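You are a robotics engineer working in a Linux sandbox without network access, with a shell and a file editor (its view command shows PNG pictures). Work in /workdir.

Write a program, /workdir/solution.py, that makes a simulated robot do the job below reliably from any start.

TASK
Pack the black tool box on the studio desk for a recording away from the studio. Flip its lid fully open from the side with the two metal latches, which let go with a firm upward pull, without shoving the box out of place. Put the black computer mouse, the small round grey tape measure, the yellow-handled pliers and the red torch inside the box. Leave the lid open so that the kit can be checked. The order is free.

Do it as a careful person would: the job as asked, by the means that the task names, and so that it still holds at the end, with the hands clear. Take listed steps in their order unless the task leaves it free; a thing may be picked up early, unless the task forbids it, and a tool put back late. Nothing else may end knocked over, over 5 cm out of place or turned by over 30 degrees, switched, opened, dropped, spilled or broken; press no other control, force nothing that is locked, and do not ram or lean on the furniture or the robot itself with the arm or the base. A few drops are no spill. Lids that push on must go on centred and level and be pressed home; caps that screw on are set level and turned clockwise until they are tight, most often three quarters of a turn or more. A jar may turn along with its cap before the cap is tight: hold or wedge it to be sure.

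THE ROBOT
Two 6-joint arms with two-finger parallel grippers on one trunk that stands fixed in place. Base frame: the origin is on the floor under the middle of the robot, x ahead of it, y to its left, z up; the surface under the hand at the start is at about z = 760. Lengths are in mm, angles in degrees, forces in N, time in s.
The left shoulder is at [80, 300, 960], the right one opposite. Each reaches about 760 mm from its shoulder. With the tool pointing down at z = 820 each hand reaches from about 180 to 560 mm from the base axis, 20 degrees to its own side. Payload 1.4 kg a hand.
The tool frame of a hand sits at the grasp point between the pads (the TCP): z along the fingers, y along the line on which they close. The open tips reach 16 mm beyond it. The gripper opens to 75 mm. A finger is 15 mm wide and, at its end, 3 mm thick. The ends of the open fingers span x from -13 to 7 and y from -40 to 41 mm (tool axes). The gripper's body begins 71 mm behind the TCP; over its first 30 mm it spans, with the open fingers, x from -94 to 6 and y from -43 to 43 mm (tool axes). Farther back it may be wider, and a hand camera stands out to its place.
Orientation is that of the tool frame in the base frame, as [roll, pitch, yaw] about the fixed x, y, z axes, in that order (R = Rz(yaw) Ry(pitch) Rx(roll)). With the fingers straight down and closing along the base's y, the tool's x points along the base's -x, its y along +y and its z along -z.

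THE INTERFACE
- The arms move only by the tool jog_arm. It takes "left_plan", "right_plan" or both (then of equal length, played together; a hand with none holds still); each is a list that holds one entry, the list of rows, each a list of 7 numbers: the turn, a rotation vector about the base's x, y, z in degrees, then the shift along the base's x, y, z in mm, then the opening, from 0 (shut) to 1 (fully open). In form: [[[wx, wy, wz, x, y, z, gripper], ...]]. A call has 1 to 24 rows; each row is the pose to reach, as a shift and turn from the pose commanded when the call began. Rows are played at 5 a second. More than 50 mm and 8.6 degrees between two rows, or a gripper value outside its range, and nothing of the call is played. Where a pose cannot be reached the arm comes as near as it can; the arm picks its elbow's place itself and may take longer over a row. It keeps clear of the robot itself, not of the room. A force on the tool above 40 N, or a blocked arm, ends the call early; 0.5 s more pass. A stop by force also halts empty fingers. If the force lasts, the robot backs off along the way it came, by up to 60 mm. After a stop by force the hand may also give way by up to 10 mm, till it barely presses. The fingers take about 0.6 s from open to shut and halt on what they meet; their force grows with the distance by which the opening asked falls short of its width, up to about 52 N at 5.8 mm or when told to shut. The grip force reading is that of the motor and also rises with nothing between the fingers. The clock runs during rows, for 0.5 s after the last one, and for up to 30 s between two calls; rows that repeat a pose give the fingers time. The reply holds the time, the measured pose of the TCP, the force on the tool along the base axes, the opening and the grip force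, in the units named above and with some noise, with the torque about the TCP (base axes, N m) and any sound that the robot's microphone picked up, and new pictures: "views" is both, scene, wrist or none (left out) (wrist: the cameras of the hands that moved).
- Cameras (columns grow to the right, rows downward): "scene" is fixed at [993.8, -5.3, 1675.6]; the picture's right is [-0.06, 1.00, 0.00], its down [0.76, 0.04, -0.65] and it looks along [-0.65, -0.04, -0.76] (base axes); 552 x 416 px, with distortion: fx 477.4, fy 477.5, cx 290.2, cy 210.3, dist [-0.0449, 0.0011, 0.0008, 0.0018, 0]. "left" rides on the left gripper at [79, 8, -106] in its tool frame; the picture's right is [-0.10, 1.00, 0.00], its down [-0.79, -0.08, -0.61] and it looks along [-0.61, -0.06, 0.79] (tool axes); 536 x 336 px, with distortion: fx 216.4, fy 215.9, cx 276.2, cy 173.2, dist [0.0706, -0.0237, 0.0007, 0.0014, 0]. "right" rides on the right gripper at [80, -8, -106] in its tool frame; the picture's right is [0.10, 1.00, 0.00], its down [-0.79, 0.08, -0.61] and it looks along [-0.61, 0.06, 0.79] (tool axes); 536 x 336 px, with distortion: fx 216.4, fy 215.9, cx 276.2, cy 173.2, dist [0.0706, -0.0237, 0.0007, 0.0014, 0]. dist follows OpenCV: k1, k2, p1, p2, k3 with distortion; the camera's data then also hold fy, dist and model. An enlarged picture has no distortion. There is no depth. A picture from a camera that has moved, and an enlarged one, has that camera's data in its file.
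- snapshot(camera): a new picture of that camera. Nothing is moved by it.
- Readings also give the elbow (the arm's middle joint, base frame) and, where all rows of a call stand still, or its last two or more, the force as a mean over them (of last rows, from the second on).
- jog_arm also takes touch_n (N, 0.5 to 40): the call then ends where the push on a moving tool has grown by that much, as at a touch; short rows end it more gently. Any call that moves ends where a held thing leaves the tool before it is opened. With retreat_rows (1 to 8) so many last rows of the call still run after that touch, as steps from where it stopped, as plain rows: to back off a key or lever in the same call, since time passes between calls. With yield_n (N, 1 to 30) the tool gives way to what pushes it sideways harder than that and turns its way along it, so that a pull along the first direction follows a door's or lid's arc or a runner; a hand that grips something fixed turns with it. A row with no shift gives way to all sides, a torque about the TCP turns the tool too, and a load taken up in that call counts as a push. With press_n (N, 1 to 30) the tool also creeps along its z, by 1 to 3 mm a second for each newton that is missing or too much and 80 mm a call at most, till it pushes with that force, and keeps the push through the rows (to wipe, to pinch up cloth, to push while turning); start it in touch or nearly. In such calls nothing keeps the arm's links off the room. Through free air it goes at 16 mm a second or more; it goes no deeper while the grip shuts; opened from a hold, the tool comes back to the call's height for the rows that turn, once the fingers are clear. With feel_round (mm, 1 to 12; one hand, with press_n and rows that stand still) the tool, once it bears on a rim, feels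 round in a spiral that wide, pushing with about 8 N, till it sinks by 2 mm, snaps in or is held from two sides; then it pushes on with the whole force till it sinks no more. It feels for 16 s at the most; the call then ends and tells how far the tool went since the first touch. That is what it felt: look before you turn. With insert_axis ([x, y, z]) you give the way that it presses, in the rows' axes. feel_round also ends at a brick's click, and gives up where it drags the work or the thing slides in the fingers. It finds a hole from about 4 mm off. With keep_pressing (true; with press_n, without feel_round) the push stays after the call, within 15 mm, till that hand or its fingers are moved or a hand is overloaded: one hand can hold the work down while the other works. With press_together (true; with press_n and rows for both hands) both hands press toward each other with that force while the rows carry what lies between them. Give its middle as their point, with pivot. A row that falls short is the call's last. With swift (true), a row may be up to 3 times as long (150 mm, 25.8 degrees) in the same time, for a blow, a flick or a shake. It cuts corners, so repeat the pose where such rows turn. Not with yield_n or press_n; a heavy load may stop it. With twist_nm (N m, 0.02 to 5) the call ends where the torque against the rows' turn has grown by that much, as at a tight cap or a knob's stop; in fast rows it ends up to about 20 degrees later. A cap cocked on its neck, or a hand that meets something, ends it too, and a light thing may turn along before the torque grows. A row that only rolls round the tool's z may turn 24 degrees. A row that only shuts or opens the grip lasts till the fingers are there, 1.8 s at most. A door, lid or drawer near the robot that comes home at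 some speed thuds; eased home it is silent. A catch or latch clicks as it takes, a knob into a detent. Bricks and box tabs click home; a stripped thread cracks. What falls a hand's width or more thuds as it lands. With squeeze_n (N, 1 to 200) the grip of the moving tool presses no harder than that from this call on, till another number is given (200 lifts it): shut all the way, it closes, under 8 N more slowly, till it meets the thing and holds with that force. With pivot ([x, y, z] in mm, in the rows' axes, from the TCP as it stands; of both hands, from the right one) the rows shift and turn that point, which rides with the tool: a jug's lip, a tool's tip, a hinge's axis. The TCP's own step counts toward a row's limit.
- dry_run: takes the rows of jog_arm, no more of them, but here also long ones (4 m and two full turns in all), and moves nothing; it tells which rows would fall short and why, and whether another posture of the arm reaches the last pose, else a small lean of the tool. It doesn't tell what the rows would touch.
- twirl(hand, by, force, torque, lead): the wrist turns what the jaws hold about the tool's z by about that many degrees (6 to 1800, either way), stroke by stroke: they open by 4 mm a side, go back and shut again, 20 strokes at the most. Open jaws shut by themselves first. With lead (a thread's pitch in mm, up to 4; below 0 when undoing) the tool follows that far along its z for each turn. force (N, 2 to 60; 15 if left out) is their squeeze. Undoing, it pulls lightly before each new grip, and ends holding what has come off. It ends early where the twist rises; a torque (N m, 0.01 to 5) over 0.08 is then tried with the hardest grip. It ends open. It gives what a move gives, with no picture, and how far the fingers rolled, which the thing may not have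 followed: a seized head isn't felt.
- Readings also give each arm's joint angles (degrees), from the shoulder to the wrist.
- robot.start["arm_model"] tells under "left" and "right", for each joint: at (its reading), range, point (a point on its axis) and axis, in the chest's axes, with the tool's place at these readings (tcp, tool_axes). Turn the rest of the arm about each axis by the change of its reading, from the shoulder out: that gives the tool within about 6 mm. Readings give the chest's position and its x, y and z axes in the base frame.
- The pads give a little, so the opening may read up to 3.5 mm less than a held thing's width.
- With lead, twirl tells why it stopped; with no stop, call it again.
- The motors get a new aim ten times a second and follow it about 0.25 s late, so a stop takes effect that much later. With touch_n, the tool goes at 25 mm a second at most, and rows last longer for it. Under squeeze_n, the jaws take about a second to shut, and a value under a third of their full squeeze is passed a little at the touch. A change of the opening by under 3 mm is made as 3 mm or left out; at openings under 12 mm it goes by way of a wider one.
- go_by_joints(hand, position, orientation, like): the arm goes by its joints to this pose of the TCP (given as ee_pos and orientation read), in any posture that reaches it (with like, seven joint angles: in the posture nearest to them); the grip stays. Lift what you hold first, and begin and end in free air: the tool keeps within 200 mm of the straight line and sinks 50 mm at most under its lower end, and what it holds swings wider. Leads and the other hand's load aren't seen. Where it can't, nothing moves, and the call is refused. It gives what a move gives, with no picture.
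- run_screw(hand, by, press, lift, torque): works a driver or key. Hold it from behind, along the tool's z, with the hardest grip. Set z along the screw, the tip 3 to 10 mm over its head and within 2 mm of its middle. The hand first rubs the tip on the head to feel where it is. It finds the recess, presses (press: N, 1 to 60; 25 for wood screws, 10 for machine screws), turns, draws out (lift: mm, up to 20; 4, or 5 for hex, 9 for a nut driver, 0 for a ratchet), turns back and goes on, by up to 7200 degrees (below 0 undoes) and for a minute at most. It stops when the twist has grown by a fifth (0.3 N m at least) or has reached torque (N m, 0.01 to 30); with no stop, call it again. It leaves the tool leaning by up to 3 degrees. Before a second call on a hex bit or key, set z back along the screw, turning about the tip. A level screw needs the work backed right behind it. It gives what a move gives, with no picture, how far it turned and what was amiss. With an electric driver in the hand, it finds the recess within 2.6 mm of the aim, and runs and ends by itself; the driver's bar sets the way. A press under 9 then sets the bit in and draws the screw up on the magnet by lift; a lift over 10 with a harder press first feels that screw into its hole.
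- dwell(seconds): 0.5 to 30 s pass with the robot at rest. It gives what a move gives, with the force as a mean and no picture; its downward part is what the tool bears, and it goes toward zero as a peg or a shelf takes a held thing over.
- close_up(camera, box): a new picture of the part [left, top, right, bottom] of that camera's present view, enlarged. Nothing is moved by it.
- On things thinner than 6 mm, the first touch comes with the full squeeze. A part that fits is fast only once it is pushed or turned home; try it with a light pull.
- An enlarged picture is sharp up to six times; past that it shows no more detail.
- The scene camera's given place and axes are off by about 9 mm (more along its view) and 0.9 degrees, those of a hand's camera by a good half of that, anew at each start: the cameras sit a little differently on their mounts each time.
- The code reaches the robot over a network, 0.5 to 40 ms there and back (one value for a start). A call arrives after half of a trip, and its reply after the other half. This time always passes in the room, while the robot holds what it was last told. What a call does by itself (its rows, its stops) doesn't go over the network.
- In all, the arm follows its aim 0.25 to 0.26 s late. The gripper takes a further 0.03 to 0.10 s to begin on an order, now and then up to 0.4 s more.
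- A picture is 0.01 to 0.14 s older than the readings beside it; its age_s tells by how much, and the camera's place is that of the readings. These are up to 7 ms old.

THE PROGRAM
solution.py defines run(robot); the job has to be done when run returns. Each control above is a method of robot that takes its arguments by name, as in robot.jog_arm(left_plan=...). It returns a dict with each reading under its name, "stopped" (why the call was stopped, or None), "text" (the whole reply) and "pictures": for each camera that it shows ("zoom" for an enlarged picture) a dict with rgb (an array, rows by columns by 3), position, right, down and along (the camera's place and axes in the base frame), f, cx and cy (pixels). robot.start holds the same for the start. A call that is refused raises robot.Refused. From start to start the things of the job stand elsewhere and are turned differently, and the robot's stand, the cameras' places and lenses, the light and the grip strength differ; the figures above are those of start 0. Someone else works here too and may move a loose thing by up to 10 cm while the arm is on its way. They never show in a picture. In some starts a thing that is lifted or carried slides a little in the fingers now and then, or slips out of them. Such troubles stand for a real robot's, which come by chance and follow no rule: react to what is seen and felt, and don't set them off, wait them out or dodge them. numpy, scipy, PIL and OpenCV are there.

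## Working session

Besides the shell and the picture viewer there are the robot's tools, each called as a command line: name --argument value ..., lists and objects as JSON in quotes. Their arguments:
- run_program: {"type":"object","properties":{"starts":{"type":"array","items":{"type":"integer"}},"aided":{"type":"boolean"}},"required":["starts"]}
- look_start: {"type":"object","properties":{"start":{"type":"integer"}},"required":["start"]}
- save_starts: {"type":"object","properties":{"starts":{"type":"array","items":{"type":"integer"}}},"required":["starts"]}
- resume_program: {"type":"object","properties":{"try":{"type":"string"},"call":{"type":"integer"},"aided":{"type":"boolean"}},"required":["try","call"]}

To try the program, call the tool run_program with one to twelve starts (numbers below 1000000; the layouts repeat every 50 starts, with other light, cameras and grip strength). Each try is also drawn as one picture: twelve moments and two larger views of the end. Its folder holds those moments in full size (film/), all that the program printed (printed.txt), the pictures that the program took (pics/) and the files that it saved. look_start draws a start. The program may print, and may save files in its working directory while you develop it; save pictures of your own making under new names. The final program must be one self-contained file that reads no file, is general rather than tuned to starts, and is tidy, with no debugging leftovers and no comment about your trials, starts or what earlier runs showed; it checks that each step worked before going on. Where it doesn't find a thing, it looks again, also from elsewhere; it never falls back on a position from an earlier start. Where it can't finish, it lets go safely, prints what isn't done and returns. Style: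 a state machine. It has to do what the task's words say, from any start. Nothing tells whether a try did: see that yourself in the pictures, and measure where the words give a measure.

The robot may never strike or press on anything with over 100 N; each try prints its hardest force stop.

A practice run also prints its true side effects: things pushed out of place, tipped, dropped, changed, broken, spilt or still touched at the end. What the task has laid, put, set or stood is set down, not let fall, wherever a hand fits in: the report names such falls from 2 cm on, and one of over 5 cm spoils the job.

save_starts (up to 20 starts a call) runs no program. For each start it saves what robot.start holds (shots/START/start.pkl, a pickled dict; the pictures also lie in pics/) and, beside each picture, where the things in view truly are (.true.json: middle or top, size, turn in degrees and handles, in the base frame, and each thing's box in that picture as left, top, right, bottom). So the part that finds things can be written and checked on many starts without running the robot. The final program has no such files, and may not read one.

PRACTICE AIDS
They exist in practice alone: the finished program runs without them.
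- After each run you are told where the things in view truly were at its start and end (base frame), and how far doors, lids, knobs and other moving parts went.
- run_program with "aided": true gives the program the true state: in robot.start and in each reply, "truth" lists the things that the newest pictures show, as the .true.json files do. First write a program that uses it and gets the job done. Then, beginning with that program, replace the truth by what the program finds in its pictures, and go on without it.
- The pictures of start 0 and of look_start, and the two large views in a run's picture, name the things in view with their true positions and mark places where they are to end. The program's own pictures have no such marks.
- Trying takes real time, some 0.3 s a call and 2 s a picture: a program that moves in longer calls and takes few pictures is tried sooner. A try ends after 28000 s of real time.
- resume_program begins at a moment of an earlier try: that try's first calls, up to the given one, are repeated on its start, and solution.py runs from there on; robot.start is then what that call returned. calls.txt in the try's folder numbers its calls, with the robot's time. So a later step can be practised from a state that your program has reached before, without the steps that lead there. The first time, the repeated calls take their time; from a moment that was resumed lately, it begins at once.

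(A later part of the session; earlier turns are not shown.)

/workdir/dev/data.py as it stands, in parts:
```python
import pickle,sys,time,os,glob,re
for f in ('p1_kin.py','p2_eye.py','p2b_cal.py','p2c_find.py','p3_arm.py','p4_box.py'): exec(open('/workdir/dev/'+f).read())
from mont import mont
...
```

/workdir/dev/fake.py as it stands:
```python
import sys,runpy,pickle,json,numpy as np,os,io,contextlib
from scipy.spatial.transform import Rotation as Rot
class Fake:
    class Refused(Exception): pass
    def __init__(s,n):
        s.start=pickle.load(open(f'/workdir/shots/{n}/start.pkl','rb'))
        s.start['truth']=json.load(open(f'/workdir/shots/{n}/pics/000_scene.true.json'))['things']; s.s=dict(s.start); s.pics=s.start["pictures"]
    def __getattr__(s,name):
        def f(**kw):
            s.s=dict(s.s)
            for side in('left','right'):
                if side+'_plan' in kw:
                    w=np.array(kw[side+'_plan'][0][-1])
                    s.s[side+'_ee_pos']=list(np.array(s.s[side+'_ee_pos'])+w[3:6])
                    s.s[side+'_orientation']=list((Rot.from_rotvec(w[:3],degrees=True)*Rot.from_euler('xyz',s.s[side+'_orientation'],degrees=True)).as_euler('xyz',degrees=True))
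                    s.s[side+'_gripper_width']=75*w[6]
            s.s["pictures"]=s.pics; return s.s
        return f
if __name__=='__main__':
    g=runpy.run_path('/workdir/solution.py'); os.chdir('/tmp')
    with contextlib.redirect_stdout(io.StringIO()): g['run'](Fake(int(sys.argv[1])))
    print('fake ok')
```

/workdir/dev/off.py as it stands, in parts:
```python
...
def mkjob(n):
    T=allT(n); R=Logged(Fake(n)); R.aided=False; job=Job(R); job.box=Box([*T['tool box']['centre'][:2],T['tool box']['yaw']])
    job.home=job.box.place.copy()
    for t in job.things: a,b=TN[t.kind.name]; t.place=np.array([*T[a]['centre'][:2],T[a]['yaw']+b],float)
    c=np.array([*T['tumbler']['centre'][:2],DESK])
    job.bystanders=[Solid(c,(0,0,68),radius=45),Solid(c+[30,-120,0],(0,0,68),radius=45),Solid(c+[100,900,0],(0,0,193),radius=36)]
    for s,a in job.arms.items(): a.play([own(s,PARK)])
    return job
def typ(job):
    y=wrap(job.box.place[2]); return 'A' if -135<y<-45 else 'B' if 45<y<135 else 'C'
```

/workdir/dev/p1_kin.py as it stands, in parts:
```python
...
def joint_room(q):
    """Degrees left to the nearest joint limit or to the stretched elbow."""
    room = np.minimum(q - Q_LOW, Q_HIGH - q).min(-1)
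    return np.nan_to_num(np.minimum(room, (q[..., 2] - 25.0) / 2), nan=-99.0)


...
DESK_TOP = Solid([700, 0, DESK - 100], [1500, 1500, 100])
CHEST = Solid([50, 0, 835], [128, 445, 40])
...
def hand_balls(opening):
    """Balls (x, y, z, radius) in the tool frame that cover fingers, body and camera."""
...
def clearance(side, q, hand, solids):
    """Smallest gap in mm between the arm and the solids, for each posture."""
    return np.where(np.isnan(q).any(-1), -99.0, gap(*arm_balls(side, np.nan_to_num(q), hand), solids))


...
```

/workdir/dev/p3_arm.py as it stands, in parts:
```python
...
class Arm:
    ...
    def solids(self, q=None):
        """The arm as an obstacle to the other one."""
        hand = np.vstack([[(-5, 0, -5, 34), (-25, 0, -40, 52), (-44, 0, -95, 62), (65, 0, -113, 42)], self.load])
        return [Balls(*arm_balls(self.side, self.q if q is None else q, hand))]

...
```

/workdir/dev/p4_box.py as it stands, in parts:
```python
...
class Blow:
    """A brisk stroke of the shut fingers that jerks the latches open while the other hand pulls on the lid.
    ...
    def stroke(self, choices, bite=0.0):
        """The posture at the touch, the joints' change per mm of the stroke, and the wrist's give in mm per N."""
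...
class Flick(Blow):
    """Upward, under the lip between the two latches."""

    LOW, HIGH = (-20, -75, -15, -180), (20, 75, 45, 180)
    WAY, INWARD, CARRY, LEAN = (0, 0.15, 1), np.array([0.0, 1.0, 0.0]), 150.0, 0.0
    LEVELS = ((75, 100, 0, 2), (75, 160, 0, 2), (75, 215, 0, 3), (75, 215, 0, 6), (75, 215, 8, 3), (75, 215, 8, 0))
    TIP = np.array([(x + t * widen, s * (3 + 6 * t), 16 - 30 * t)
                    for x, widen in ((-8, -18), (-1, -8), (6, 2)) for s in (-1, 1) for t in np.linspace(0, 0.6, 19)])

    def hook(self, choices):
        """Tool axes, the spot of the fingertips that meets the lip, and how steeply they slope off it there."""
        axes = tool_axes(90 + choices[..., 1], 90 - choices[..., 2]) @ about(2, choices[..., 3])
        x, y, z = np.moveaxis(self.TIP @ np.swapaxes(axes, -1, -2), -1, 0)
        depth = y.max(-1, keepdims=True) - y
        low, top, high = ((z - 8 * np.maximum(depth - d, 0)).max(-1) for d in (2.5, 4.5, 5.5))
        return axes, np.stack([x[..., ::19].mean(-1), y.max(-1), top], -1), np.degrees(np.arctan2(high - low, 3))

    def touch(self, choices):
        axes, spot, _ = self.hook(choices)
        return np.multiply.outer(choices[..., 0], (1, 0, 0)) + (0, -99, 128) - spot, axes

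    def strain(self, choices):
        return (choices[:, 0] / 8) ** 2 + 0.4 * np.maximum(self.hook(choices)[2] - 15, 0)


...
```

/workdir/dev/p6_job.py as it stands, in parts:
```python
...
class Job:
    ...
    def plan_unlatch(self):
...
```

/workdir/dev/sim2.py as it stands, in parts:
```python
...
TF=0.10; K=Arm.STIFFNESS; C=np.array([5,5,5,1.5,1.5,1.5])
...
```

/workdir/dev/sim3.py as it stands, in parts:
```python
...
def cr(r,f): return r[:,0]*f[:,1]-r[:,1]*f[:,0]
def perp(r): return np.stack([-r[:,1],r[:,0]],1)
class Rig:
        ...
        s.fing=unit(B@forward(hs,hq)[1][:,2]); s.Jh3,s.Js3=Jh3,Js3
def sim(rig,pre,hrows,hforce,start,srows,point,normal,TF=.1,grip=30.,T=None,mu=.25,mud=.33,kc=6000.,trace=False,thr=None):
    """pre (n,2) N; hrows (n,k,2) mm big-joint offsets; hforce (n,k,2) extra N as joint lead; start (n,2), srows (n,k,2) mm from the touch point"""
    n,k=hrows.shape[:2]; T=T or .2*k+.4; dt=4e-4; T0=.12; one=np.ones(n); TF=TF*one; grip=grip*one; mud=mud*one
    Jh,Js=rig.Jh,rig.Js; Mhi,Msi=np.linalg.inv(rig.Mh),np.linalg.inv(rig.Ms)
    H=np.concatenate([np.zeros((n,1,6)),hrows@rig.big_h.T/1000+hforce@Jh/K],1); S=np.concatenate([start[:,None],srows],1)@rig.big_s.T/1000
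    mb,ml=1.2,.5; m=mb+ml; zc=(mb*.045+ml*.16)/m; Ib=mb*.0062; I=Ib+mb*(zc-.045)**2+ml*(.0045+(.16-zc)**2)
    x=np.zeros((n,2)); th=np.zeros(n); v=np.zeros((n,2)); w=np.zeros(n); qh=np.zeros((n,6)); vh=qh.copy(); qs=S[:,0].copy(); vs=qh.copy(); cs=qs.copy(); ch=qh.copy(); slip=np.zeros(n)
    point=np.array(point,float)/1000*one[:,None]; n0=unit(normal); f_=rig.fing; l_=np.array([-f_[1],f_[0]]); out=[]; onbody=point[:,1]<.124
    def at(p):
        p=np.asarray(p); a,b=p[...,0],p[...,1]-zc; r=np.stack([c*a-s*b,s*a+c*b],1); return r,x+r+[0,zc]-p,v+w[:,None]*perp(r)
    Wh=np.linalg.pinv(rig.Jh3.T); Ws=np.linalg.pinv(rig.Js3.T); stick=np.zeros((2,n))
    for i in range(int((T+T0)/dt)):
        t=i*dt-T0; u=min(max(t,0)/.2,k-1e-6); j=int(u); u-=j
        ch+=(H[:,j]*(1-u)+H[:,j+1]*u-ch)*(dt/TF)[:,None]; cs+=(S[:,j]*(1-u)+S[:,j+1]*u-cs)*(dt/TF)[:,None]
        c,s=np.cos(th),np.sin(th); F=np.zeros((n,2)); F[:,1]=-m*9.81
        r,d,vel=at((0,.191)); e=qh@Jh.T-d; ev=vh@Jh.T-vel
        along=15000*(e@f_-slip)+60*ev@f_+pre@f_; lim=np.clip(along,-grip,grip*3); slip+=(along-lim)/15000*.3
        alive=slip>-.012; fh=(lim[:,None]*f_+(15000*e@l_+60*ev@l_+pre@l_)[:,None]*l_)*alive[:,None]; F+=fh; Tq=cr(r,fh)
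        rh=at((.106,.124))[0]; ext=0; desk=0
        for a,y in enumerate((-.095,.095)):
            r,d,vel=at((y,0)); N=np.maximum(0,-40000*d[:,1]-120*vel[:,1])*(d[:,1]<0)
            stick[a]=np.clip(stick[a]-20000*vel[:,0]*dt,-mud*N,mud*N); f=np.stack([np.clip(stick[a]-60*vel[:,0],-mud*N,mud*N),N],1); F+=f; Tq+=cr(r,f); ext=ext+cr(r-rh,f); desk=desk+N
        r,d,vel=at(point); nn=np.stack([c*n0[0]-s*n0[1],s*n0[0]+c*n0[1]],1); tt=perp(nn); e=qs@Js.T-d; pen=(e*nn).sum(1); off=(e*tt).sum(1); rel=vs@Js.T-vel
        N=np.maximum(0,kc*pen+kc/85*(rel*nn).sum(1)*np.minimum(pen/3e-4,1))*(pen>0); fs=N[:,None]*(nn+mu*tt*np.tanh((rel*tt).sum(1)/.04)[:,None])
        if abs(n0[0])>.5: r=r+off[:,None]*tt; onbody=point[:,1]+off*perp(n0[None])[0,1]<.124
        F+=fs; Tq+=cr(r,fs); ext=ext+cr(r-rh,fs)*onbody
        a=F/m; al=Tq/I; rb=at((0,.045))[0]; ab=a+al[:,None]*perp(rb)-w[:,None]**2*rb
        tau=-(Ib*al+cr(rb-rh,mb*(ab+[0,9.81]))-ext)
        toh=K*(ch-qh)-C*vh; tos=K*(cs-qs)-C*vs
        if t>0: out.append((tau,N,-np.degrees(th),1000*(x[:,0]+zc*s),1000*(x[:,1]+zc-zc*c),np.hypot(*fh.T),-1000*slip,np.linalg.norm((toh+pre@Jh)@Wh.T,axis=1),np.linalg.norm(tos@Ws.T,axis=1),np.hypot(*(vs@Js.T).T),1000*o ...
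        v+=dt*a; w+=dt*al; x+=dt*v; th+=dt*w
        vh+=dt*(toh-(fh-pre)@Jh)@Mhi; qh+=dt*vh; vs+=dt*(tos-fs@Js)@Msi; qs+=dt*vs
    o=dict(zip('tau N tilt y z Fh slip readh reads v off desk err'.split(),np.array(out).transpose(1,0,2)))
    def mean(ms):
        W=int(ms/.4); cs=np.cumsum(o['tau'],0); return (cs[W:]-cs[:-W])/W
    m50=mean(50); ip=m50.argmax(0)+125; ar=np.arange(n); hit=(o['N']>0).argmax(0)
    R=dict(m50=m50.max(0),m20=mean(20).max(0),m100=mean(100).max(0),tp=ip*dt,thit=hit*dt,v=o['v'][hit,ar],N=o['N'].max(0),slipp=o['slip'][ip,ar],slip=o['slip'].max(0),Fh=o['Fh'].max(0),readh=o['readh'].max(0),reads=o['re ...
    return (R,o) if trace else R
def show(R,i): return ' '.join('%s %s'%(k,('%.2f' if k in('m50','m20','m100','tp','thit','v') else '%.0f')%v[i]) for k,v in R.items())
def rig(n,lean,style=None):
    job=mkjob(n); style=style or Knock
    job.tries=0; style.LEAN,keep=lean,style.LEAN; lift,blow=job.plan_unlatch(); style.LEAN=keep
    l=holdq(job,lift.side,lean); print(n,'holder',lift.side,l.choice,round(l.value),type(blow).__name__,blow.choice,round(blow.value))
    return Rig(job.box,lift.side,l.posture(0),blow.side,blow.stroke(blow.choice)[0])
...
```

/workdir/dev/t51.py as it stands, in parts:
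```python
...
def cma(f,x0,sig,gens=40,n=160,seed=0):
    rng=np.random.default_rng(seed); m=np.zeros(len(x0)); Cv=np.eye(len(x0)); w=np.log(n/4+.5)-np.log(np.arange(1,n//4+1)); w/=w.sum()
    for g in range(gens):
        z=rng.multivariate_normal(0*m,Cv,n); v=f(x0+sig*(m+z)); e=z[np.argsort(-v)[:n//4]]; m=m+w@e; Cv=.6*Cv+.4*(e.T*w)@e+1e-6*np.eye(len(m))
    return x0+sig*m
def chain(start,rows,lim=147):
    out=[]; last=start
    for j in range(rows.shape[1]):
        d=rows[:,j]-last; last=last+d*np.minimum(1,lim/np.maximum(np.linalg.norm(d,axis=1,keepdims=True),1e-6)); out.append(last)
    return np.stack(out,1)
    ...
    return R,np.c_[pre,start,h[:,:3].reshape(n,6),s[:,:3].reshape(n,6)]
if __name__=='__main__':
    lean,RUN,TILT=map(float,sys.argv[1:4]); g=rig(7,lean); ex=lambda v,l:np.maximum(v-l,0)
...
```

```bash
cd /workdir/dev
python3 - <<'E'
s=open('sim3.py').read()
s=s.replace("""        if abs(n0[0])>.5: r=r+off""","""        if abs(n0[0])<.5:
            gone=np.where(pen>0,gone|(off>.004),False); fs=fs*~gone[:,None]; N=N*~gone
            W=np.maximum(0,-kc*off-kc/85*(rel*tt).sum(1)*np.minimum(-off/3e-4,1))*(off<0); fw=W[:,None]*(-tt+mu*nn*np.tanh((rel*nn).sum(1)/.04)[:,None]); rw=r+pen[:,None]*nn
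            F+=fw; Tq+=cr(rw,fw); ext=ext+cr(rw-rh,fw)*(pen<-.001); onbody=False
        if abs(n0[0])>.5: r=r+off""")
s=s.replace("vs+=dt*(tos-fs@Js)@Msi","vs+=dt*(tos-(fs+fw)@Js)@Msi").replace("stick=np.zeros((2,n))","stick=np.zeros((2,n)); gone=np.zeros(n,bool); fw=0")
open('sim3.py','w').write(s)
E
cat > t53.py <<'E'
from t51 import *
def evalA(g,X,RUN,pert=((0,0,30,.1),(-3,5,32,.115),(2,-5,27,.085))):
    P=np.repeat(np.array(pert,float),len(X),0); X=np.tile(X,(len(pert),1)); n=len(X)
    pre=np.c_[np.clip(X[:,0],-4,4),np.clip(X[:,1],-10,16.5)]; start=np.c_[np.clip(X[:,2],-25,-3),np.clip(X[:,3],-RUN,-5)]
    h=chain(np.zeros((n,2)),np.concatenate([X[:,4:10].reshape(n,3,2),np.zeros((n,1,2))],1)); s=chain(start,np.concatenate([X[:,10:16].reshape(n,3,2),start[:,None]*0+[-40,30]],1))
    hf=np.zeros((n,4,2)); hf[:,3]=[0,4]-pre; d=np.c_[P[:,0],P[:,1]]
    R=sim(g,pre,h,hf,start+d,s+d[:,None],(-104,124),(0,1),TF=P[:,3],grip=P[:,2],T=1.15)
    return R,np.c_[pre,start,h[:,:3].reshape(n,6),s[:,:3].reshape(n,6)]
if __name__=='__main__':
    N,lean,RUN,TILT=map(float,sys.argv[1:5]); g=rig(int(N),lean,Flick); ex=lambda v,l:np.maximum(v-l,0)
    def f(X):
        R,Y=evalA(g,X,RUN); v=R['m50']-.03*ex(R['tilt'],TILT)-.015*ex(R['z'],2*TILT)-.015*ex(-R['ymin'],20+2*TILT)-.015*ex(R['ymax'],35)-.015*ex(abs(R['yend']),15)-.05*ex(R['slip'],6)-.02*ex(R['N'],75)
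        return np.nan_to_num(v,nan=-9).reshape(3,-1).mean(0)-2e-3*abs(X-Y[:len(X)]).sum(1)
    x0=np.array([0,16,-10,-70, 0,0,0,0,0,0, 12,75,25,160,-30,160],float); R,Y=evalA(g,x0[None],RUN); print('now',show(R,0),R['m50'].round(2).tolist())
    for x0 in ([0,8,-10,-RUN, 0,60,0,0,0,-20, 12,145-RUN,20,100,-30,50],[0,8,-10,-RUN, 20,-40,-20,70,0,-30, -10,-RUN,12,145-RUN,10,100]):
        x=cma(f,np.array(x0,float),np.array([2,4,5,10]+[35]*6+[12,30]*3),gens=32,n=100); R,Y=evalA(g,x[None],RUN)
        print('lean',lean,'run',RUN,'tilt',TILT,'f %.2f'%f(x[None])[0],'pre',Y[0,:2],'start',Y[0,2:4].round(),'H',Y[0,4:10].round(),'S',Y[0,10:].round()); print('   ',show(R,0),'|',R['m50'].round(2).tolist(),flush=True)
E
export OMP_NUM_THREADS=1 OPENBLAS_NUM_THREADS=1; (python3 t53.py 16 10 70 15 > /tmp/a1.txt; python3 t53.py 16 10 70 28 >> /tmp/a1.txt) & (python3 t53.py 4 15 70 22 > /tmp/a2.txt;  python3 t53.py 0 15 70 22 >> /tmp/a2.txt); wait; cat /tmp/a1.txt /tmp/a2.txt | sed 's/ readh.*tilt / tilt /'
```

```text
16 holder right [ 0.9 40.   9.  11.   0.3] 15 Flick [ 8.1 24.9  8.7 95.4] -2
now m50 2.69 m20 3.60 m100 2.14 tp 0.31 thit 0.26 v 0.68 N 48 slipp -0 slip -0 Fh 24 tilt 38 tiltp 6 ymin -90 ymax 0 yend -16 z 96 off 2 err 8 [2.69, 1.26, 2.68]
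lean 10.0 run 70.0 tilt 15.0 f 3.03 pre [-2.6 16. ] start [-11. -70.] H [ 84.   7. -52.  -3.  74.  16.] S [ 66.  55.  -4. 183.   1. 120.]
    m50 3.07 m20 4.08 m100 2.14 tp 0.35 thit 0.30 v 0.72 N 54 slipp -0 slip -0 Fh 20 tilt 12 tiltp 8 ymin -30 ymax 31 yend 7 z 29 off 1 err 9 | [3.07, 2.91, 3.17]
lean 10.0 run 70.0 tilt 15.0 f 3.74 pre [-4.   9.2] start [-13. -32.] H [-49.  94.  44.  -4.  -3. -22.] S [  -8. -117.   32.   24.  -14.  164.]
    m50 3.99 m20 5.28 m100 2.52 tp 0.59 thit 0.54 v 0.85 N 84 slipp -0 slip -0 Fh 32 tilt 9 tiltp 4 ymin -12 ymax 27 yend -5 z 34 off -0 err 9 | [3.99, 3.79, 4.22]
16 holder right [ 0.9 40.   9.  11.   0.3] 15 Flick [ 8.1 24.9  8.7 95.4] -2
now m50 2.69 m20 3.60 m100 2.14 tp 0.31 thit 0.26 v 0.68 N 48 slipp -0 slip -0 Fh 24 tilt 38 tiltp 6 ymin -90 ymax 0 yend -16 z 96 off 2 err 8 [2.69, 1.26, 2.68]
lean 10.0 run 70.0 tilt 28.0 f 2.92 pre [1.2 9.2] start [ -3. -70.] H [ 53.  57. -34.  49.  32.  81.] S [ 60.  63. -11. 191. -51.  92.]
    m50 2.93 m20 3.77 m100 2.38 tp 0.33 thit 0.28 v 0.68 N 44 slipp -0 slip -0 Fh 21 tilt 14 tiltp 5 ymin -25 ymax 29 yend -2 z 49 off -0 err 8 | [2.93, 2.82, 3.01]
lean 10.0 run 70.0 tilt 28.0 f 4.12 pre [-2.6 12.7] start [-20. -31.] H [-127.   72.  -30.  -37.   -5.  -83.] S [ -21. -126.    5.   17.  -50.  154.]
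    m50 4.30 m20 5.49 m100 2.58 tp 0.61 thit 0.56 v 0.85 N 84 slipp -0 slip -0 Fh 55 tilt 7 tiltp -3 ymin -27 ymax 14 yend -5 z 57 off -1 err 13 | [4.3, 4.07, 4.54]
4 holder left [-0.6  0.1 14.  14.  -0.1] 17 Flick [ -1.2  32.   45.  -61.1] -14
now m50 2.56 m20 4.14 m100 2.05 tp 0.31 thit 0.26 v 0.69 N 48 slipp -0 slip -0 Fh 18 tilt 33 tiltp 5 ymin -93 ymax 0 yend -18 z 61 off 2 err 5 [2.56, 1.27, 2.63]
lean 15.0 run 70.0 tilt 22.0 f 2.63 pre [ 4. -3.] start [ -3. -70.] H [  34.   84. -104.   51.  -53.   14.] S [ 41.  70.   9. 121. -23. -15.]
    m50 2.66 m20 4.15 m100 1.99 tp 0.33 thit 0.28 v 0.63 N 45 slipp -0 slip -0 Fh 33 tilt 10 tiltp 5 ymin -57 ymax 13 yend -14 z 43 off -0 err 8 | [2.66, 2.52, 2.72]
lean 15.0 run 70.0 tilt 22.0 f 4.12 pre [-1.8 10.7] start [-25. -70.] H [-136.   49.  -53.   17.   29.  -95.] S [ -43. -101.   40.   20.    4.  163.]
    m50 4.31 m20 6.89 m100 2.65 tp 0.63 thit 0.58 v 0.82 N 80 slipp -0 slip -0 Fh 78 tilt 8 tiltp -1 ymin -38 ymax 24 yend 15 z 49 off -1 err 10 | [4.31, 4.1, 4.53]
0 holder right [ 1. -0. 14. 14.  0.] -358 Flick [-16.7   4.9   2.   86.9] 1
numpy/linalg/_linalg.py:2431: RuntimeWarning: invalid value encountered in det
  r = _umath_linalg.det(a, signature=signature)
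Traceback (most recent call last):
  File "/workdir/dev/t53.py", line 10, in <module>
    N,lean,RUN,TILT=map(float,sys.argv[1:5]); g=rig(int(N),lean,Flick); ex=lambda v,l:np.maximum(v-l,0)
                                                ~~~^^^^^^^^^^^^^^^^^^^
  File "/workdir/dev/sim3.py", line 57, in rig
    return Rig(job.box,lift.side,l.posture(0),blow.side,blow.stroke(blow.choice)[0])
  File "/workdir/dev/sim3.py", line 7, in __init__
    B=box.frame[1][:,1:].T; s.Mh,Jh3,_=jac(hs,hq); s.Ms,_,Js3=jac(ss,sq); s.Jh=B@Jh3; s.Js=B@Js3
                                       ~~~^^^^^^^
  File "/workdir/dev/sim2.py", line 6, in jac
    Jw=np.radians(rotvec(ax[1:]@ax[0].T)).T/1e-4
                  ~~~~~~^^^^^^^^^^^^^^^^
  File "<string>", line 30, in rotvec
  File "scipy/spatial/transform/_rotation.pyx", line 1159, in scipy.spatial.transform._rotation.Rotation.from_matrix
numpy.linalg.LinAlgError: SVD did not converge
```

```bash
cd /workdir/dev; cat > t54.py <<'E'
from off import *
for n in map(int,sys.argv[1:]):
    job=mkjob(n); l,b=job.plan_unlatch(); q,rates,give=b.stroke(b.choice); hand=hand_balls(0)
    gaps=[min(clearance(b.side,(q+s*rates)[None],hand,[x])[0] for s in (-70,0,b.CARRY) for x in S) for S in ([DESK_TOP],[CHEST],[s for t in job.things for s in t.solids()])]
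    print(n,typ(job),job.box.place.round().astype(int),l.side[0],l.choice[1:3].round().astype(int),round(l.value),type(b).__name__[0],b.choice.round().astype(int),round(b.value),'give %.1f'%give,'desk/chest/things',np.round(gaps).astype(int),'room %.0f'%min(joint_room(q+s*rates) for s in (-70,0,b.CARRY)),flush=True)
E
export OMP_NUM_THREADS=1 OPENBLAS_NUM_THREADS=1; python3 t54.py 0 1 2 4 6 8 9 11 12 14 16 17 18 25 26 > /tmp/a1.txt & python3 t54.py 27 29 31 35 36 40 43 45 47 22 30 44 3 5 10 13 20 21 > /tmp/a2.txt; wait; cat /tmp/a1.txt /tmp/a2.txt | sed 's/desk.chest.things//'
```

```text
0 A [535  66 -74] l [35  6] 14 F [   0  -24   12 -100] 5 give 1.4  [16 15 23] room 20
1 A [560  10 -90] l [37 16] 11 F [ -1 -13   5 -89] 10 give 0.9  [15 26 16] room 17
2 A [507 162 -91] l [-8  6] 15 F [ -4  28  45 -63] -17 give 2.2  [48 99 11] room 23
4 A [446  45 -93] l [-17   4] 16 F [ -1  31  45 -62] -15 give 2.2  [49 48 14] room 45
6 A [485 133 -91] r [39 18] 10 F [-1  6 27 96] -3 give 2.3  [49 15 21] room 26
8 A [526  21 -92] l [30 10] 13 F [  3  -6  14 -93] 4 give 1.6  [26 15 17] room 22
9 A [571 130 -85] r [42 30] 6 F [-9 12  4 88] 7 give 1.2  [15 28 30] room 12
11 A [ 450   67 -101] l [-12   8] 16 F [ -1  18  33 -75] -6 give 2.1  [50 15 22] room 36
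12 A [521  64 -78] r [30 19] 10 F [-7  4 12 92] 3 give 1.6  [21 16 15] room 17
14 A [582  35 -92] r [44 16] 5 F [-3 13  9 94] 7 give 1.5  [19 42 15] room 26
16 A [522  53 -93] r [44 11] 12 F [11 24 10 95] -2 give 1.7  [11 21 11] room 11
17 A [596 125 -85] l [-6 18] 12 F [  8 -13   4 -89] 9 give 1.0  [15 53 15] room 19
18 A [511  96 -81] l [29  6] 15 F [  3  -8  13 -47] -3 give 1.7  [16 16 15] room 26
25 A [519  65 -95] l [-14   8] 15 F [  2  -2  14 -93] 3 give 1.7  [26 15 27] room 20
26 A [488 196 -81] r [42 26] 10 F [  5  15  25 102] -3 give 2.3  [33 31 15] room 27
27 A [ 553  143 -103] l [-2 13] 14 F [  2  37   9 -75] -4 give 3.0  [39 15 16] room 35
29 A [564  72 -92] l [-11  17] 13 F [  2  -5   4 -88] 10 give 1.0  [15 25 16] room 19
31 A [537 126 -90] l [-13   9] 15 F [  8   6  15 -87] 1 give 1.9  [38 16 16] room 31
35 A [630  76 -87] r [39 36] 1 F [-12  34   1 -81] 2 give 1.9  [14 72 16] room 6
36 A [575  55 -90] r [42 20] 4 F [-1 14  8 94] 8 give 1.3  [17 38 15] room 23
40 A [510  60 -90] l [-16   7] 15 F [ -2  -7  17 -92] 1 give 1.9  [32 15 20] room 21
43 A [460 110 -90] l [-12   7] 16 F [  0  14  32 -78] -6 give 2.2  [49 16 46] room 36
45 A [510  60 -90] l [-18   5] 15 F [  0  -9  17 -93] 2 give 2.0  [30 15 45] room 20
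47 A [510  60 -90] r [43  9] 12 F [ 2  9 18 93] 2 give 1.8  [33 15 16] room 26
22 C [ 560  -16 -179] r [33 -8] 16 F [ -1   6   2 -76] 12 give 0.5  [15 75 41] room 9
30 C [532  49   3] l [25 -5] 17 F [ 0 -6  3 79] 12 give 0.6  [17 79 15] room 9
44 C [480  91  -3] l [12 -3] 18 F [ 3  4  4 85] 10 give 0.7  [15 89 15] room 11
3 B [498 205  92] l [ 0 -8] 18 K [ -3   7   7 -56] 9 give 0.0  [57 15 20] room 22
5 B [487 219  88] l [ 1 -8] 18 K [-15  23  11 -64] 7 give 0.2  [79 15 16] room 28
10 B [643  82  99] l [-18 -24] 16 K [  0  -8   7 106] 8 give 0.1  [56 45 27] room 5
13 B [596  89  84] l [ -7 -21] 17 K [  0   9   8 -95] 9 give 0.0  [80 27 15] room 27
20 B [598 170  88] l [ -2 -18] 18 K [-4  2  4 -5] 8 give 0.1  [18 57 17] room 20
21 B [630  37  88] l [-14 -29] 16 K [   0    9   11 -123] 9 give 0.0  [53 34 16] room 5
```

```bash
cd /workdir/dev; python3 - <<'E'
s=open('sim3.py').read()
s=s.replace("np.degrees(abs(ch-qh+pre@Jh/K).max(1))))","np.degrees(abs(ch-qh+pre@Jh/K).max(1)),1000*qs@Js[1]))").replace("off desk err'.split()","off desk err sz'.split()").replace("err=o['err'].max(0))","err=o['err'].max(0),sz=o['sz'].min(0),szp=o['sz'][hit,ar],sztop=o['sz'].max(0))")
open('sim3.py','w').write(s)
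E
cat > t55.py <<'E'
from t51 import *
PERT=((0,0,30,.1,1,1),(-4,4,32,.115,.88,1.1),(3,-4,27,.085,1.1,.9),(-4,-3,30,.1,1.12,1.12))
def evalA(g,X,RUN,pert=PERT):
    P=np.repeat(np.array(pert,float),len(X),0); X=np.tile(X,(len(pert),1)); n=len(X)
    pre=np.c_[0*X[:,0],np.clip(X[:,1],0,15)]; start=np.c_[np.clip(X[:,2],-25,-3),np.clip(X[:,3],-RUN,-8)]
    h=chain(np.zeros((n,2)),np.concatenate([X[:,4:10].reshape(n,3,2),np.zeros((n,1,2))],1)); s=chain(start,np.concatenate([X[:,10:16].reshape(n,3,2),start[:,None]*0+[-40,30]],1))
    hf=np.zeros((n,4,2)); hf[:,3]=[0,4]-pre; d=np.c_[P[:,0],P[:,1]]
    R=sim(g,pre*P[:,5:6],h*P[:,None,4:6],hf,start+d,s+d[:,None],(-104,124),(0,1),TF=P[:,3],grip=P[:,2],T=1.1)
    return R,np.c_[pre,start,h[:,:3].reshape(n,6),s[:,:3].reshape(n,6)]
if __name__=='__main__':
    N,lean,RUN,TILT=map(float,sys.argv[1:5]); Blow.RUN_UP=RUN; g=rig(int(N),lean,Flick); ex=lambda v,l:np.maximum(v-l,0)
    def f(X):
        R,Y=evalA(g,X,RUN); v=np.minimum(R['m50'],3.6)+.1*R['m50']-.03*ex(R['tilt'],TILT)-.02*ex(R['z'],2*TILT)-.015*ex(-R['ymin'],35)-.015*ex(R['ymax'],35)-.015*ex(abs(R['yend']),15)-.05*ex(R['slip'],4)-.02*ex(R['N'],75)-.05*ex(-R['sz'],RUN+4)-.01*ex(R['Fh'],40)
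        return np.nan_to_num(v,nan=-9).reshape(4,-1).mean(0)-2e-3*abs(X-Y[:len(X)]).sum(1)-4e-4*abs(X[:,4:10]).sum(1)
    for x0 in ([0,8,-10,-RUN, 0,90,0,-20,0,-20, -10,-RUN,25,145-RUN,0,160],[0,12,-10,-RUN, 0,80,0,0,0,0, 25,145-RUN,20,160,-30,100]):
        x=cma(f,np.array(x0,float),np.array([2,4,5,10]+[30]*6+[12,25]*3),gens=36,n=90); R,Y=evalA(g,x[None],RUN)
        print('run',RUN,'tilt',TILT,'f %.2f'%f(x[None])[0],'pre',Y[0,1].round(),'start',Y[0,2:4].round(),'H',Y[0,4:10].round(),'S',Y[0,10:].round()); print('   ',show({k:R[k] for k in 'thit v N Fh tilt ymin ymax yend z sz szp sztop'.split()},0),'|',R['m50'].round(2).tolist(),flush=True)
E
export OMP_NUM_THREADS=1 OPENBLAS_NUM_THREADS=1; (python3 t55.py 4 5 20 22 > /tmp/a1.txt; python3 t55.py 4 5 35 22 >> /tmp/a1.txt) & (python3 t55.py 16 10 20 22 > /tmp/a2.txt;  python3 t55.py 11 8 35 22 >> /tmp/a2.txt); wait; cat /tmp/a1.txt /tmp/a2.txt | cut -c1-200
```

```text
4 holder right [ 0.4 24.5  4.7  5.8  1. ] 17 Flick [-0.5 33.8 44.8 -4.1] 1
run 20.0 tilt 22.0 f 3.95 pre 9.0 start [-9. -9.] H [-1. 90.  1. -3. -1.  0.] S [-63. -26.  75.  16.   4. 145.]
    thit 0.55 v 0.42 N 55 Fh 19 tilt 11 ymin -11 ymax 30 yend -5 z 30 sz -19 szp 9 sztop 114 | [3.83, 3.84, 3.8, 4.22]
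run 20.0 tilt 22.0 f 2.01 pre 0.0 start [-23.  -8.] H [-15. 108.  -5.  72.  -2.   3.] S [ -5. 137. 142. 137.  10. 197.]
    thit 0.00 v 0.00 N 0 Fh 27 tilt 22 ymin -32 ymax 0 yend -4 z 36 sz -8 szp -8 sztop 165 | [1.92, 1.9, 1.89, 1.91]
4 holder left [  0.4 -12.4   4.1   4.6  -0.5] 18 Flick [  0.7   7.1  24.2 -86.2] -2
run 35.0 tilt 22.0 f 3.86 pre 7.0 start [-10.  -8.] H [  9. 103.  -2. -31.  13.  -2.] S [-19. -49.  48.  77.   9. 218.]
    thit 0.49 v 0.64 N 72 Fh 25 tilt 16 ymin -15 ymax 14 yend -3 z 32 sz -33 szp 20 sztop 185 | [3.63, 3.64, 3.6, 3.96]
run 35.0 tilt 22.0 f 2.66 pre 6.0 start [ -3. -35.] H [36. 74. 52. 12.  1.  0.] S [ 22. 110. -57.  24. -46. 104.]
    thit 0.21 v 0.49 N 28 Fh 17 tilt 21 ymin -35 ymax 1 yend -0 z 42 sz -35 szp 1 sztop 81 | [2.48, 2.4, 2.6, 2.49]
16 holder right [ 0.9 40.   9.  11.   0.3] 15 Flick [ 1.1 26.3  2.6 94.1] 12
run 20.0 tilt 22.0 f 3.91 pre 15.0 start [-14.  -8.] H [-44.  56.  -2. -51.  -9.   0.] S [-76. -24.  63.  13.  -3. 143.]
    thit 0.54 v 0.48 N 61 Fh 19 tilt 10 ymin -28 ymax 23 yend -4 z 27 sz -19 szp 11 sztop 113 | [3.66, 3.75, 3.61, 3.97]
run 20.0 tilt 22.0 f 3.71 pre 12.0 start [-25. -17.] H [-62.  35.  34.  67. -16. -54.] S [-19.  97.   2. -39.  44. 102.]
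    thit 0.65 v 0.49 N 69 Fh 20 tilt 14 ymin -29 ymax 19 yend -12 z 35 sz -17 szp 14 sztop 66 | [3.59, 3.52, 3.59, 3.89]
11 holder left [ 0.1 -0.   7.   7.  -0. ] 18 Flick [ -1.6  15.4  22.4 -81.8] -1
run 35.0 tilt 22.0 f 3.86 pre 12.0 start [-16.  -8.] H [  9.  75.  -2. -40.  -4.   3.] S [-19. -49.  56.  69. -29. 188.]
    thit 0.50 v 0.61 N 73 Fh 24 tilt 12 ymin -12 ymax 18 yend -7 z 33 sz -33 szp 17 sztop 156 | [3.62, 3.64, 3.57, 3.92]
run 35.0 tilt 22.0 f 2.66 pre 9.0 start [ -3. -35.] H [26. 42. 38.  2. -0.  1.] S [  20.  110. -117.  150.  -52.   80.]
    thit 0.21 v 0.50 N 30 Fh 16 tilt 19 ymin -36 ymax 1 yend -9 z 32 sz -35 szp 1 sztop 153 | [2.46, 2.36, 2.58, 2.47]
```

```bash
cd /workdir/dev; python3 - <<'E'
s=open('sim3.py').read()
s=s.replace("thr=None):","slope=0.):")
s=s.replace("""        N=np.maximum(0,kc*pen+kc/85*(rel*nn).sum(1)*np.minimum(pen/3e-4,1))*(pen>0); fs=N[:,None]*(nn+mu*tt*np.tanh((rel*tt).sum(1)/.04)[:,None])""",
"""        n2=nn*np.cos(np.radians(slope))-tt*np.sin(np.radians(slope)); t2=perp(n2); pen=(e*n2).sum(1)
        N=np.maximum(0,kc*pen+kc/85*(rel*n2).sum(1)*np.minimum(pen/3e-4,1))*(pen>0); fs=N[:,None]*(n2+mu*t2*np.tanh((rel*t2).sum(1)/.04)[:,None])""")
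open('sim3.py','w').write(s)
s=open('p4_box.py').read()
s=s.replace("for t in np.linspace(0, 0.6, 19)])","for t in np.linspace(0, 1.2, 37)])").replace("x[..., ::19]","x[..., ::37]").replace("LOW, HIGH = (-20, -75, -15, -180), (20, 75, 45, 180)","LOW, HIGH = (-20, -75, -15, -180), (20, 75, 30, 180)")
open('p4_box.py','w').write(s)
s=open('t55.py').read()
s=s.replace("T=1.1)","T=1.1,slope=SLOPE)").replace("PERT=((0,0,30,.1,1,1),(-4,4,32,.115,.88,1.1),(3,-4,27,.085,1.1,.9),(-4,-3,30,.1,1.12,1.12))","PERT=((0,0,30,.1,1,1),(-7,4,32,.115,.88,1.12),(5,-4,27,.085,1.1,.88),(-7,-3,30,.09,1.12,1.12)); SLOPE=24.")
s=s.replace("np.minimum(R['m50'],3.6)+.1*R['m50']","np.minimum(R['m50'],3.4)+.2*R['m50']")
s=s.replace("for x0 in ([0,8,-10,-RUN, 0,90,0,-20,0,-20, -10,-RUN,25,145-RUN,0,160],[0,12,-10,-RUN, 0,80,0,0,0,0, 25,145-RUN,20,160,-30,100]):","for x0 in ([0,8,-10,-RUN, 0,100,0,-20,0,0, -10,-RUN,55,100-RUN,0,160],[0,2,-10,-RUN, -20,140,0,-5,0,0, -10,-RUN,40,60,20,160]):")
open('t55.py','w').write(s)
E
export OMP_NUM_THREADS=1 OPENBLAS_NUM_THREADS=1; (python3 t55.py 4 5 10 22 > /tmp/a1.txt; python3 t55.py 2 5 10 22 >> /tmp/a1.txt) & (python3 t55.py 16 10 10 22 > /tmp/a2.txt;  python3 t55.py 16 10 35 22 >> /tmp/a2.txt); wait; cat /tmp/a1.txt /tmp/a2.txt | cut -c1-200
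```

```text
4 holder left [  0.4 -12.4   4.1   4.6  -0.5] 18 Flick [ -0.5  12.6  14.7 -83.6] 2
run 10.0 tilt 22.0 f 3.91 pre 2.0 start [-5. -8.] H [  5. 125.  20.  31. -33. -10.] S [-94. -11.  49.   1.  51. 148.]
    thit 0.57 v 0.43 N 61 Fh 20 tilt 7 ymin -19 ymax 26 yend 8 z 37 sz -10 szp 13 sztop 87 | [3.41, 3.44, 3.35, 3.85]
run 10.0 tilt 22.0 f 3.94 pre 2.0 start [-3. -8.] H [  1. 113.  39.  50. -46.  -2.] S [-95.  -8.  33. -11.  65. 131.]
    thit 0.59 v 0.44 N 65 Fh 20 tilt 13 ymin -22 ymax 25 yend -14 z 34 sz -10 szp 13 sztop 48 | [3.4, 3.4, 3.4, 3.76]
2 holder right [ -1.  -38.5   5.7   6.    0.8] -106 Flick [-3.  25.7  5.9 97.7] 10
run 10.0 tilt 22.0 f 3.97 pre 9.0 start [-17.  -9.] H [-43. 118.  20. -14. -85.  -1.] S [-81. -11.  60.   9.  16. 148.]
    thit 0.53 v 0.43 N 54 Fh 20 tilt 3 ymin -28 ymax 25 yend -10 z 27 sz -10 szp 12 sztop 109 | [3.48, 3.56, 3.42, 4.1]
run 10.0 tilt 22.0 f 3.99 pre 8.0 start [-10.  -8.] H [-28. 124.  22.  37. -47.   4.] S [-92.  -7.  50.  -5.  32. 141.]
    thit 0.56 v 0.47 N 56 Fh 19 tilt 6 ymin -24 ymax 24 yend -2 z 25 sz -9 szp 13 sztop 103 | [3.45, 3.47, 3.44, 4.0]
16 holder left [  0.7 -10.4   9.1  10.4  -0.6] 17 Flick [ -1.2 -13.7   1.8 -87.6] 13
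run 10.0 tilt 22.0 f 3.97 pre 4.0 start [-4. -8.] H [ -1. 128.  21.  17.  -5.  40.] S [-74. -10.  59.  -3.  30. 141.]
    thit 0.58 v 0.42 N 61 Fh 20 tilt 8 ymin -21 ymax 30 yend -5 z 33 sz -9 szp 12 sztop 99 | [3.44, 3.47, 3.4, 3.82]
run 10.0 tilt 22.0 f 3.94 pre 3.0 start [-25.  -8.] H [  5. 137.  21.  19. -26.  14.] S [-70. -11.  64.   3.  19. 142.]
    thit 0.56 v 0.38 N 61 Fh 21 tilt 8 ymin -19 ymax 29 yend -2 z 33 sz -10 szp 12 sztop 98 | [3.45, 3.49, 3.39, 3.87]
16 holder right [ 0.9 40.   9.  11.   0.3] 15 Flick [-1.2 27.5  3.1 97.4] 11
run 35.0 tilt 22.0 f 4.05 pre 10.0 start [-8. -9.] H [-27.  89.   9. -16. -30.   1.] S [-77. -42.  57.  11.  43. 157.]
    thit 0.55 v 0.59 N 63 Fh 21 tilt 8 ymin -27 ymax 28 yend 3 z 25 sz -33 szp 12 sztop 122 | [3.57, 3.57, 3.57, 3.9]
run 35.0 tilt 22.0 f 4.06 pre 13.0 start [-15. -18.] H [-36.  63.  17. -17. -21.   0.] S [-83. -39.  53.   6.  57. 153.]
    thit 0.56 v 0.61 N 64 Fh 25 tilt 9 ymin -29 ymax 28 yend 8 z 28 sz -33 szp 16 sztop 117 | [3.56, 3.55, 3.57, 3.89]
```

```bash
cd /workdir/dev; python3 - <<'E'
s=open('sim3.py').read()
s=s.replace("slope=0.):","slope=0.,air=0.):")
s=s.replace("N=np.maximum(0,-40000*d[:,1]-120*vel[:,1])*(d[:,1]<0)","N=np.maximum(0,-40000*(d[:,1]+air/1000)-120*vel[:,1])*(d[:,1]+air/1000<0)")
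open('sim3.py','w').write(s)
E
cat > t56.py <<'E'
from t51 import *
PERT=((0,0,30,.1),(-5,5,32,.115),(4,-5,27,.085),(-5,-4,30,.09)); SLOPE=20.
def evalA(g,X,RUN,AIR,pert=PERT):
    P=np.repeat(np.array(pert,float),len(X),0); X=np.tile(X,(len(pert),1)); n=len(X)
    pre=np.tile([0,16.68],(n,1)); start=np.c_[np.clip(X[:,0],-25,-2),np.clip(X[:,1],-RUN,-8)]
    h=chain(np.zeros((n,2)),np.concatenate([X[:,2:6].reshape(n,2,2),np.zeros((n,1,2))-[0,AIR]],1)); s=chain(start,np.concatenate([X[:,6:10].reshape(n,2,2),start[:,None]*0+[-40,30]],1))
    hf=np.zeros((n,3,2)); hf[:,2]=[0,6]-pre; d=np.c_[P[:,0],P[:,1]]
    R=sim(g,pre,h,hf,start+d,s+d[:,None],(-104,124),(0,1),TF=P[:,3],grip=P[:,2],T=.95,slope=SLOPE,air=AIR)
    return R,np.c_[start,h[:,:2].reshape(n,4),s[:,:2].reshape(n,4)]
if __name__=='__main__':
    N,lean,RUN,AIR=map(float,sys.argv[1:5]); Blow.RUN_UP=RUN-AIR; g=rig(int(N),lean,Flick); ex=lambda v,l:np.maximum(v-l,0)
    def f(X):
        R,Y=evalA(g,X,RUN,AIR); v=np.minimum(R['m50'],3.4)+.2*R['m50']-.03*ex(R['tilt'],22)-.02*ex(R['z'],15)-.015*ex(-R['ymin'],35)-.015*ex(R['ymax'],35)-.015*ex(abs(R['yend']),15)-.05*ex(R['slip'],4)-.02*ex(R['N'],75)-.05*ex(-R['sz'],RUN+6)-.01*ex(R['Fh'],40)
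        return np.nan_to_num(v,nan=-9).reshape(4,-1).mean(0)-2e-3*abs(X-Y[:len(X)]).sum(1)-4e-4*abs(X[:,2:6]).sum(1)
    for x0 in ([-4,-RUN, 0,-40,0,0, 25,145-RUN,30,160],[-4,-RUN, 0,30,0,-80, -4,-RUN,25,145-RUN]):
        x=cma(f,np.array(x0,float),np.array([4,8]+[30]*4+[12,25]*2),gens=30,n=80); R,Y=evalA(g,x[None],RUN,AIR)
        print('run',RUN,'air',AIR,'f %.2f'%f(x[None])[0],'start',Y[0,:2].round(),'H',Y[0,2:6].round(),'S',Y[0,6:].round()); print('   ',show({k:R[k] for k in 'thit v N Fh tilt ymin ymax yend z sz szp sztop'.split()},0),'|',R['m50'].round(2).tolist(),flush=True)
E
export OMP_NUM_THREADS=1 OPENBLAS_NUM_THREADS=1; (python3 t56.py 4 5 50 38 > /tmp/a1.txt; python3 t56.py 11 5 58 38 >> /tmp/a1.txt) & (python3 t56.py 16 10 75 38 > /tmp/a2.txt;  python3 t56.py 16 10 75 15 >> /tmp/a2.txt); wait; cat /tmp/a1.txt /tmp/a2.txt | cut -c1-200
```

```text
4 holder left [  0.4 -12.4   4.1   4.6  -0.5] 18 Flick [ -1.4  12.5  15.1 -83.6] 2
run 50.0 air 38.0 f 3.43 start [ -4. -50.] H [ -49. -138.   -1.   -1.] S [ 17.  95.  38. 234.]
    thit 0.20 v 0.43 N 49 Fh 31 tilt 9 ymin -20 ymax 0 yend -5 z 0 sz -50 szp -20 sztop 209 | [2.84, 2.77, 3.06, 3.02]
run 50.0 air 38.0 f 3.91 start [ -2. -14.] H [  49.   12.  -23. -115.] S [ 20. -69.  57.  73.]
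    thit 0.44 v 0.49 N 65 Fh 17 tilt 6 ymin -0 ymax 32 yend 15 z 5 sz -49 szp -20 sztop 48 | [3.34, 3.21, 3.5, 3.45]
11 holder left [ 0.2 -4.4  4.   5.4 -0.1] 18 Flick [ -0.4  19.3  16.9 -80.7] 2
run 58.0 air 38.0 f 3.55 start [ -4. -58.] H [ -66. -130.   -1.    0.] S [  1.  89.  16. 231.]
    thit 0.20 v 0.44 N 51 Fh 26 tilt 6 ymin -22 ymax 0 yend -8 z 0 sz -58 szp -26 sztop 213 | [2.96, 2.88, 3.15, 3.12]
run 58.0 air 38.0 f 3.92 start [ -2. -35.] H [  51.    5.  -38. -112.] S [ 21. -74.  45.  71.]
    thit 0.43 v 0.47 N 64 Fh 17 tilt 6 ymin -0 ymax 32 yend 15 z 3 sz -57 szp -29 sztop 52 | [3.36, 3.23, 3.48, 3.43]
16 holder right [ 0.9 40.   9.  11.   0.3] 15 Flick [-1.2 25.6  4.6 97.2] 11
run 75.0 air 38.0 f 3.98 start [ -2. -75.] H [ -43. -138.    1.   -0.] S [ 10.  72.  21. 217.]
    thit 0.23 v 0.59 N 63 Fh 24 tilt 13 ymin -30 ymax 0 yend -7 z 0 sz -75 szp -25 sztop 193 | [3.37, 3.34, 3.41, 3.46]
run 75.0 air 38.0 f 4.02 start [ -3. -71.] H [  37.   -3.  -32. -124.] S [ 22. -73.  37.  73.]
    thit 0.42 v 0.58 N 69 Fh 20 tilt 11 ymin -6 ymax 30 yend -4 z 1 sz -71 szp -27 sztop 51 | [3.47, 3.41, 3.5, 3.62]
16 holder right [ 0.9 40.   9.  11.   0.3] 15 Flick [ 7.  25.6  6.2 97.3] 5
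run 75.0 air 15.0 f 3.65 start [ -2. -75.] H [ 71. -21. -73. -36.] S [ 73.  50.  49. 195.]
    thit 0.29 v 0.73 N 55 Fh 22 tilt 13 ymin -25 ymax 37 yend -15 z 14 sz -75 szp 4 sztop 165 | [3.13, 3.05, 3.21, 3.23]
run 75.0 air 15.0 f 3.83 start [ -2. -72.] H [ 49.  16. -42. -99.] S [ 24. -60.  38.  87.]
    thit 0.43 v 0.61 N 73 Fh 20 tilt 11 ymin -12 ymax 34 yend -10 z 6 sz -72 szp -11 sztop 52 | [3.28, 3.23, 3.34, 3.42]
```

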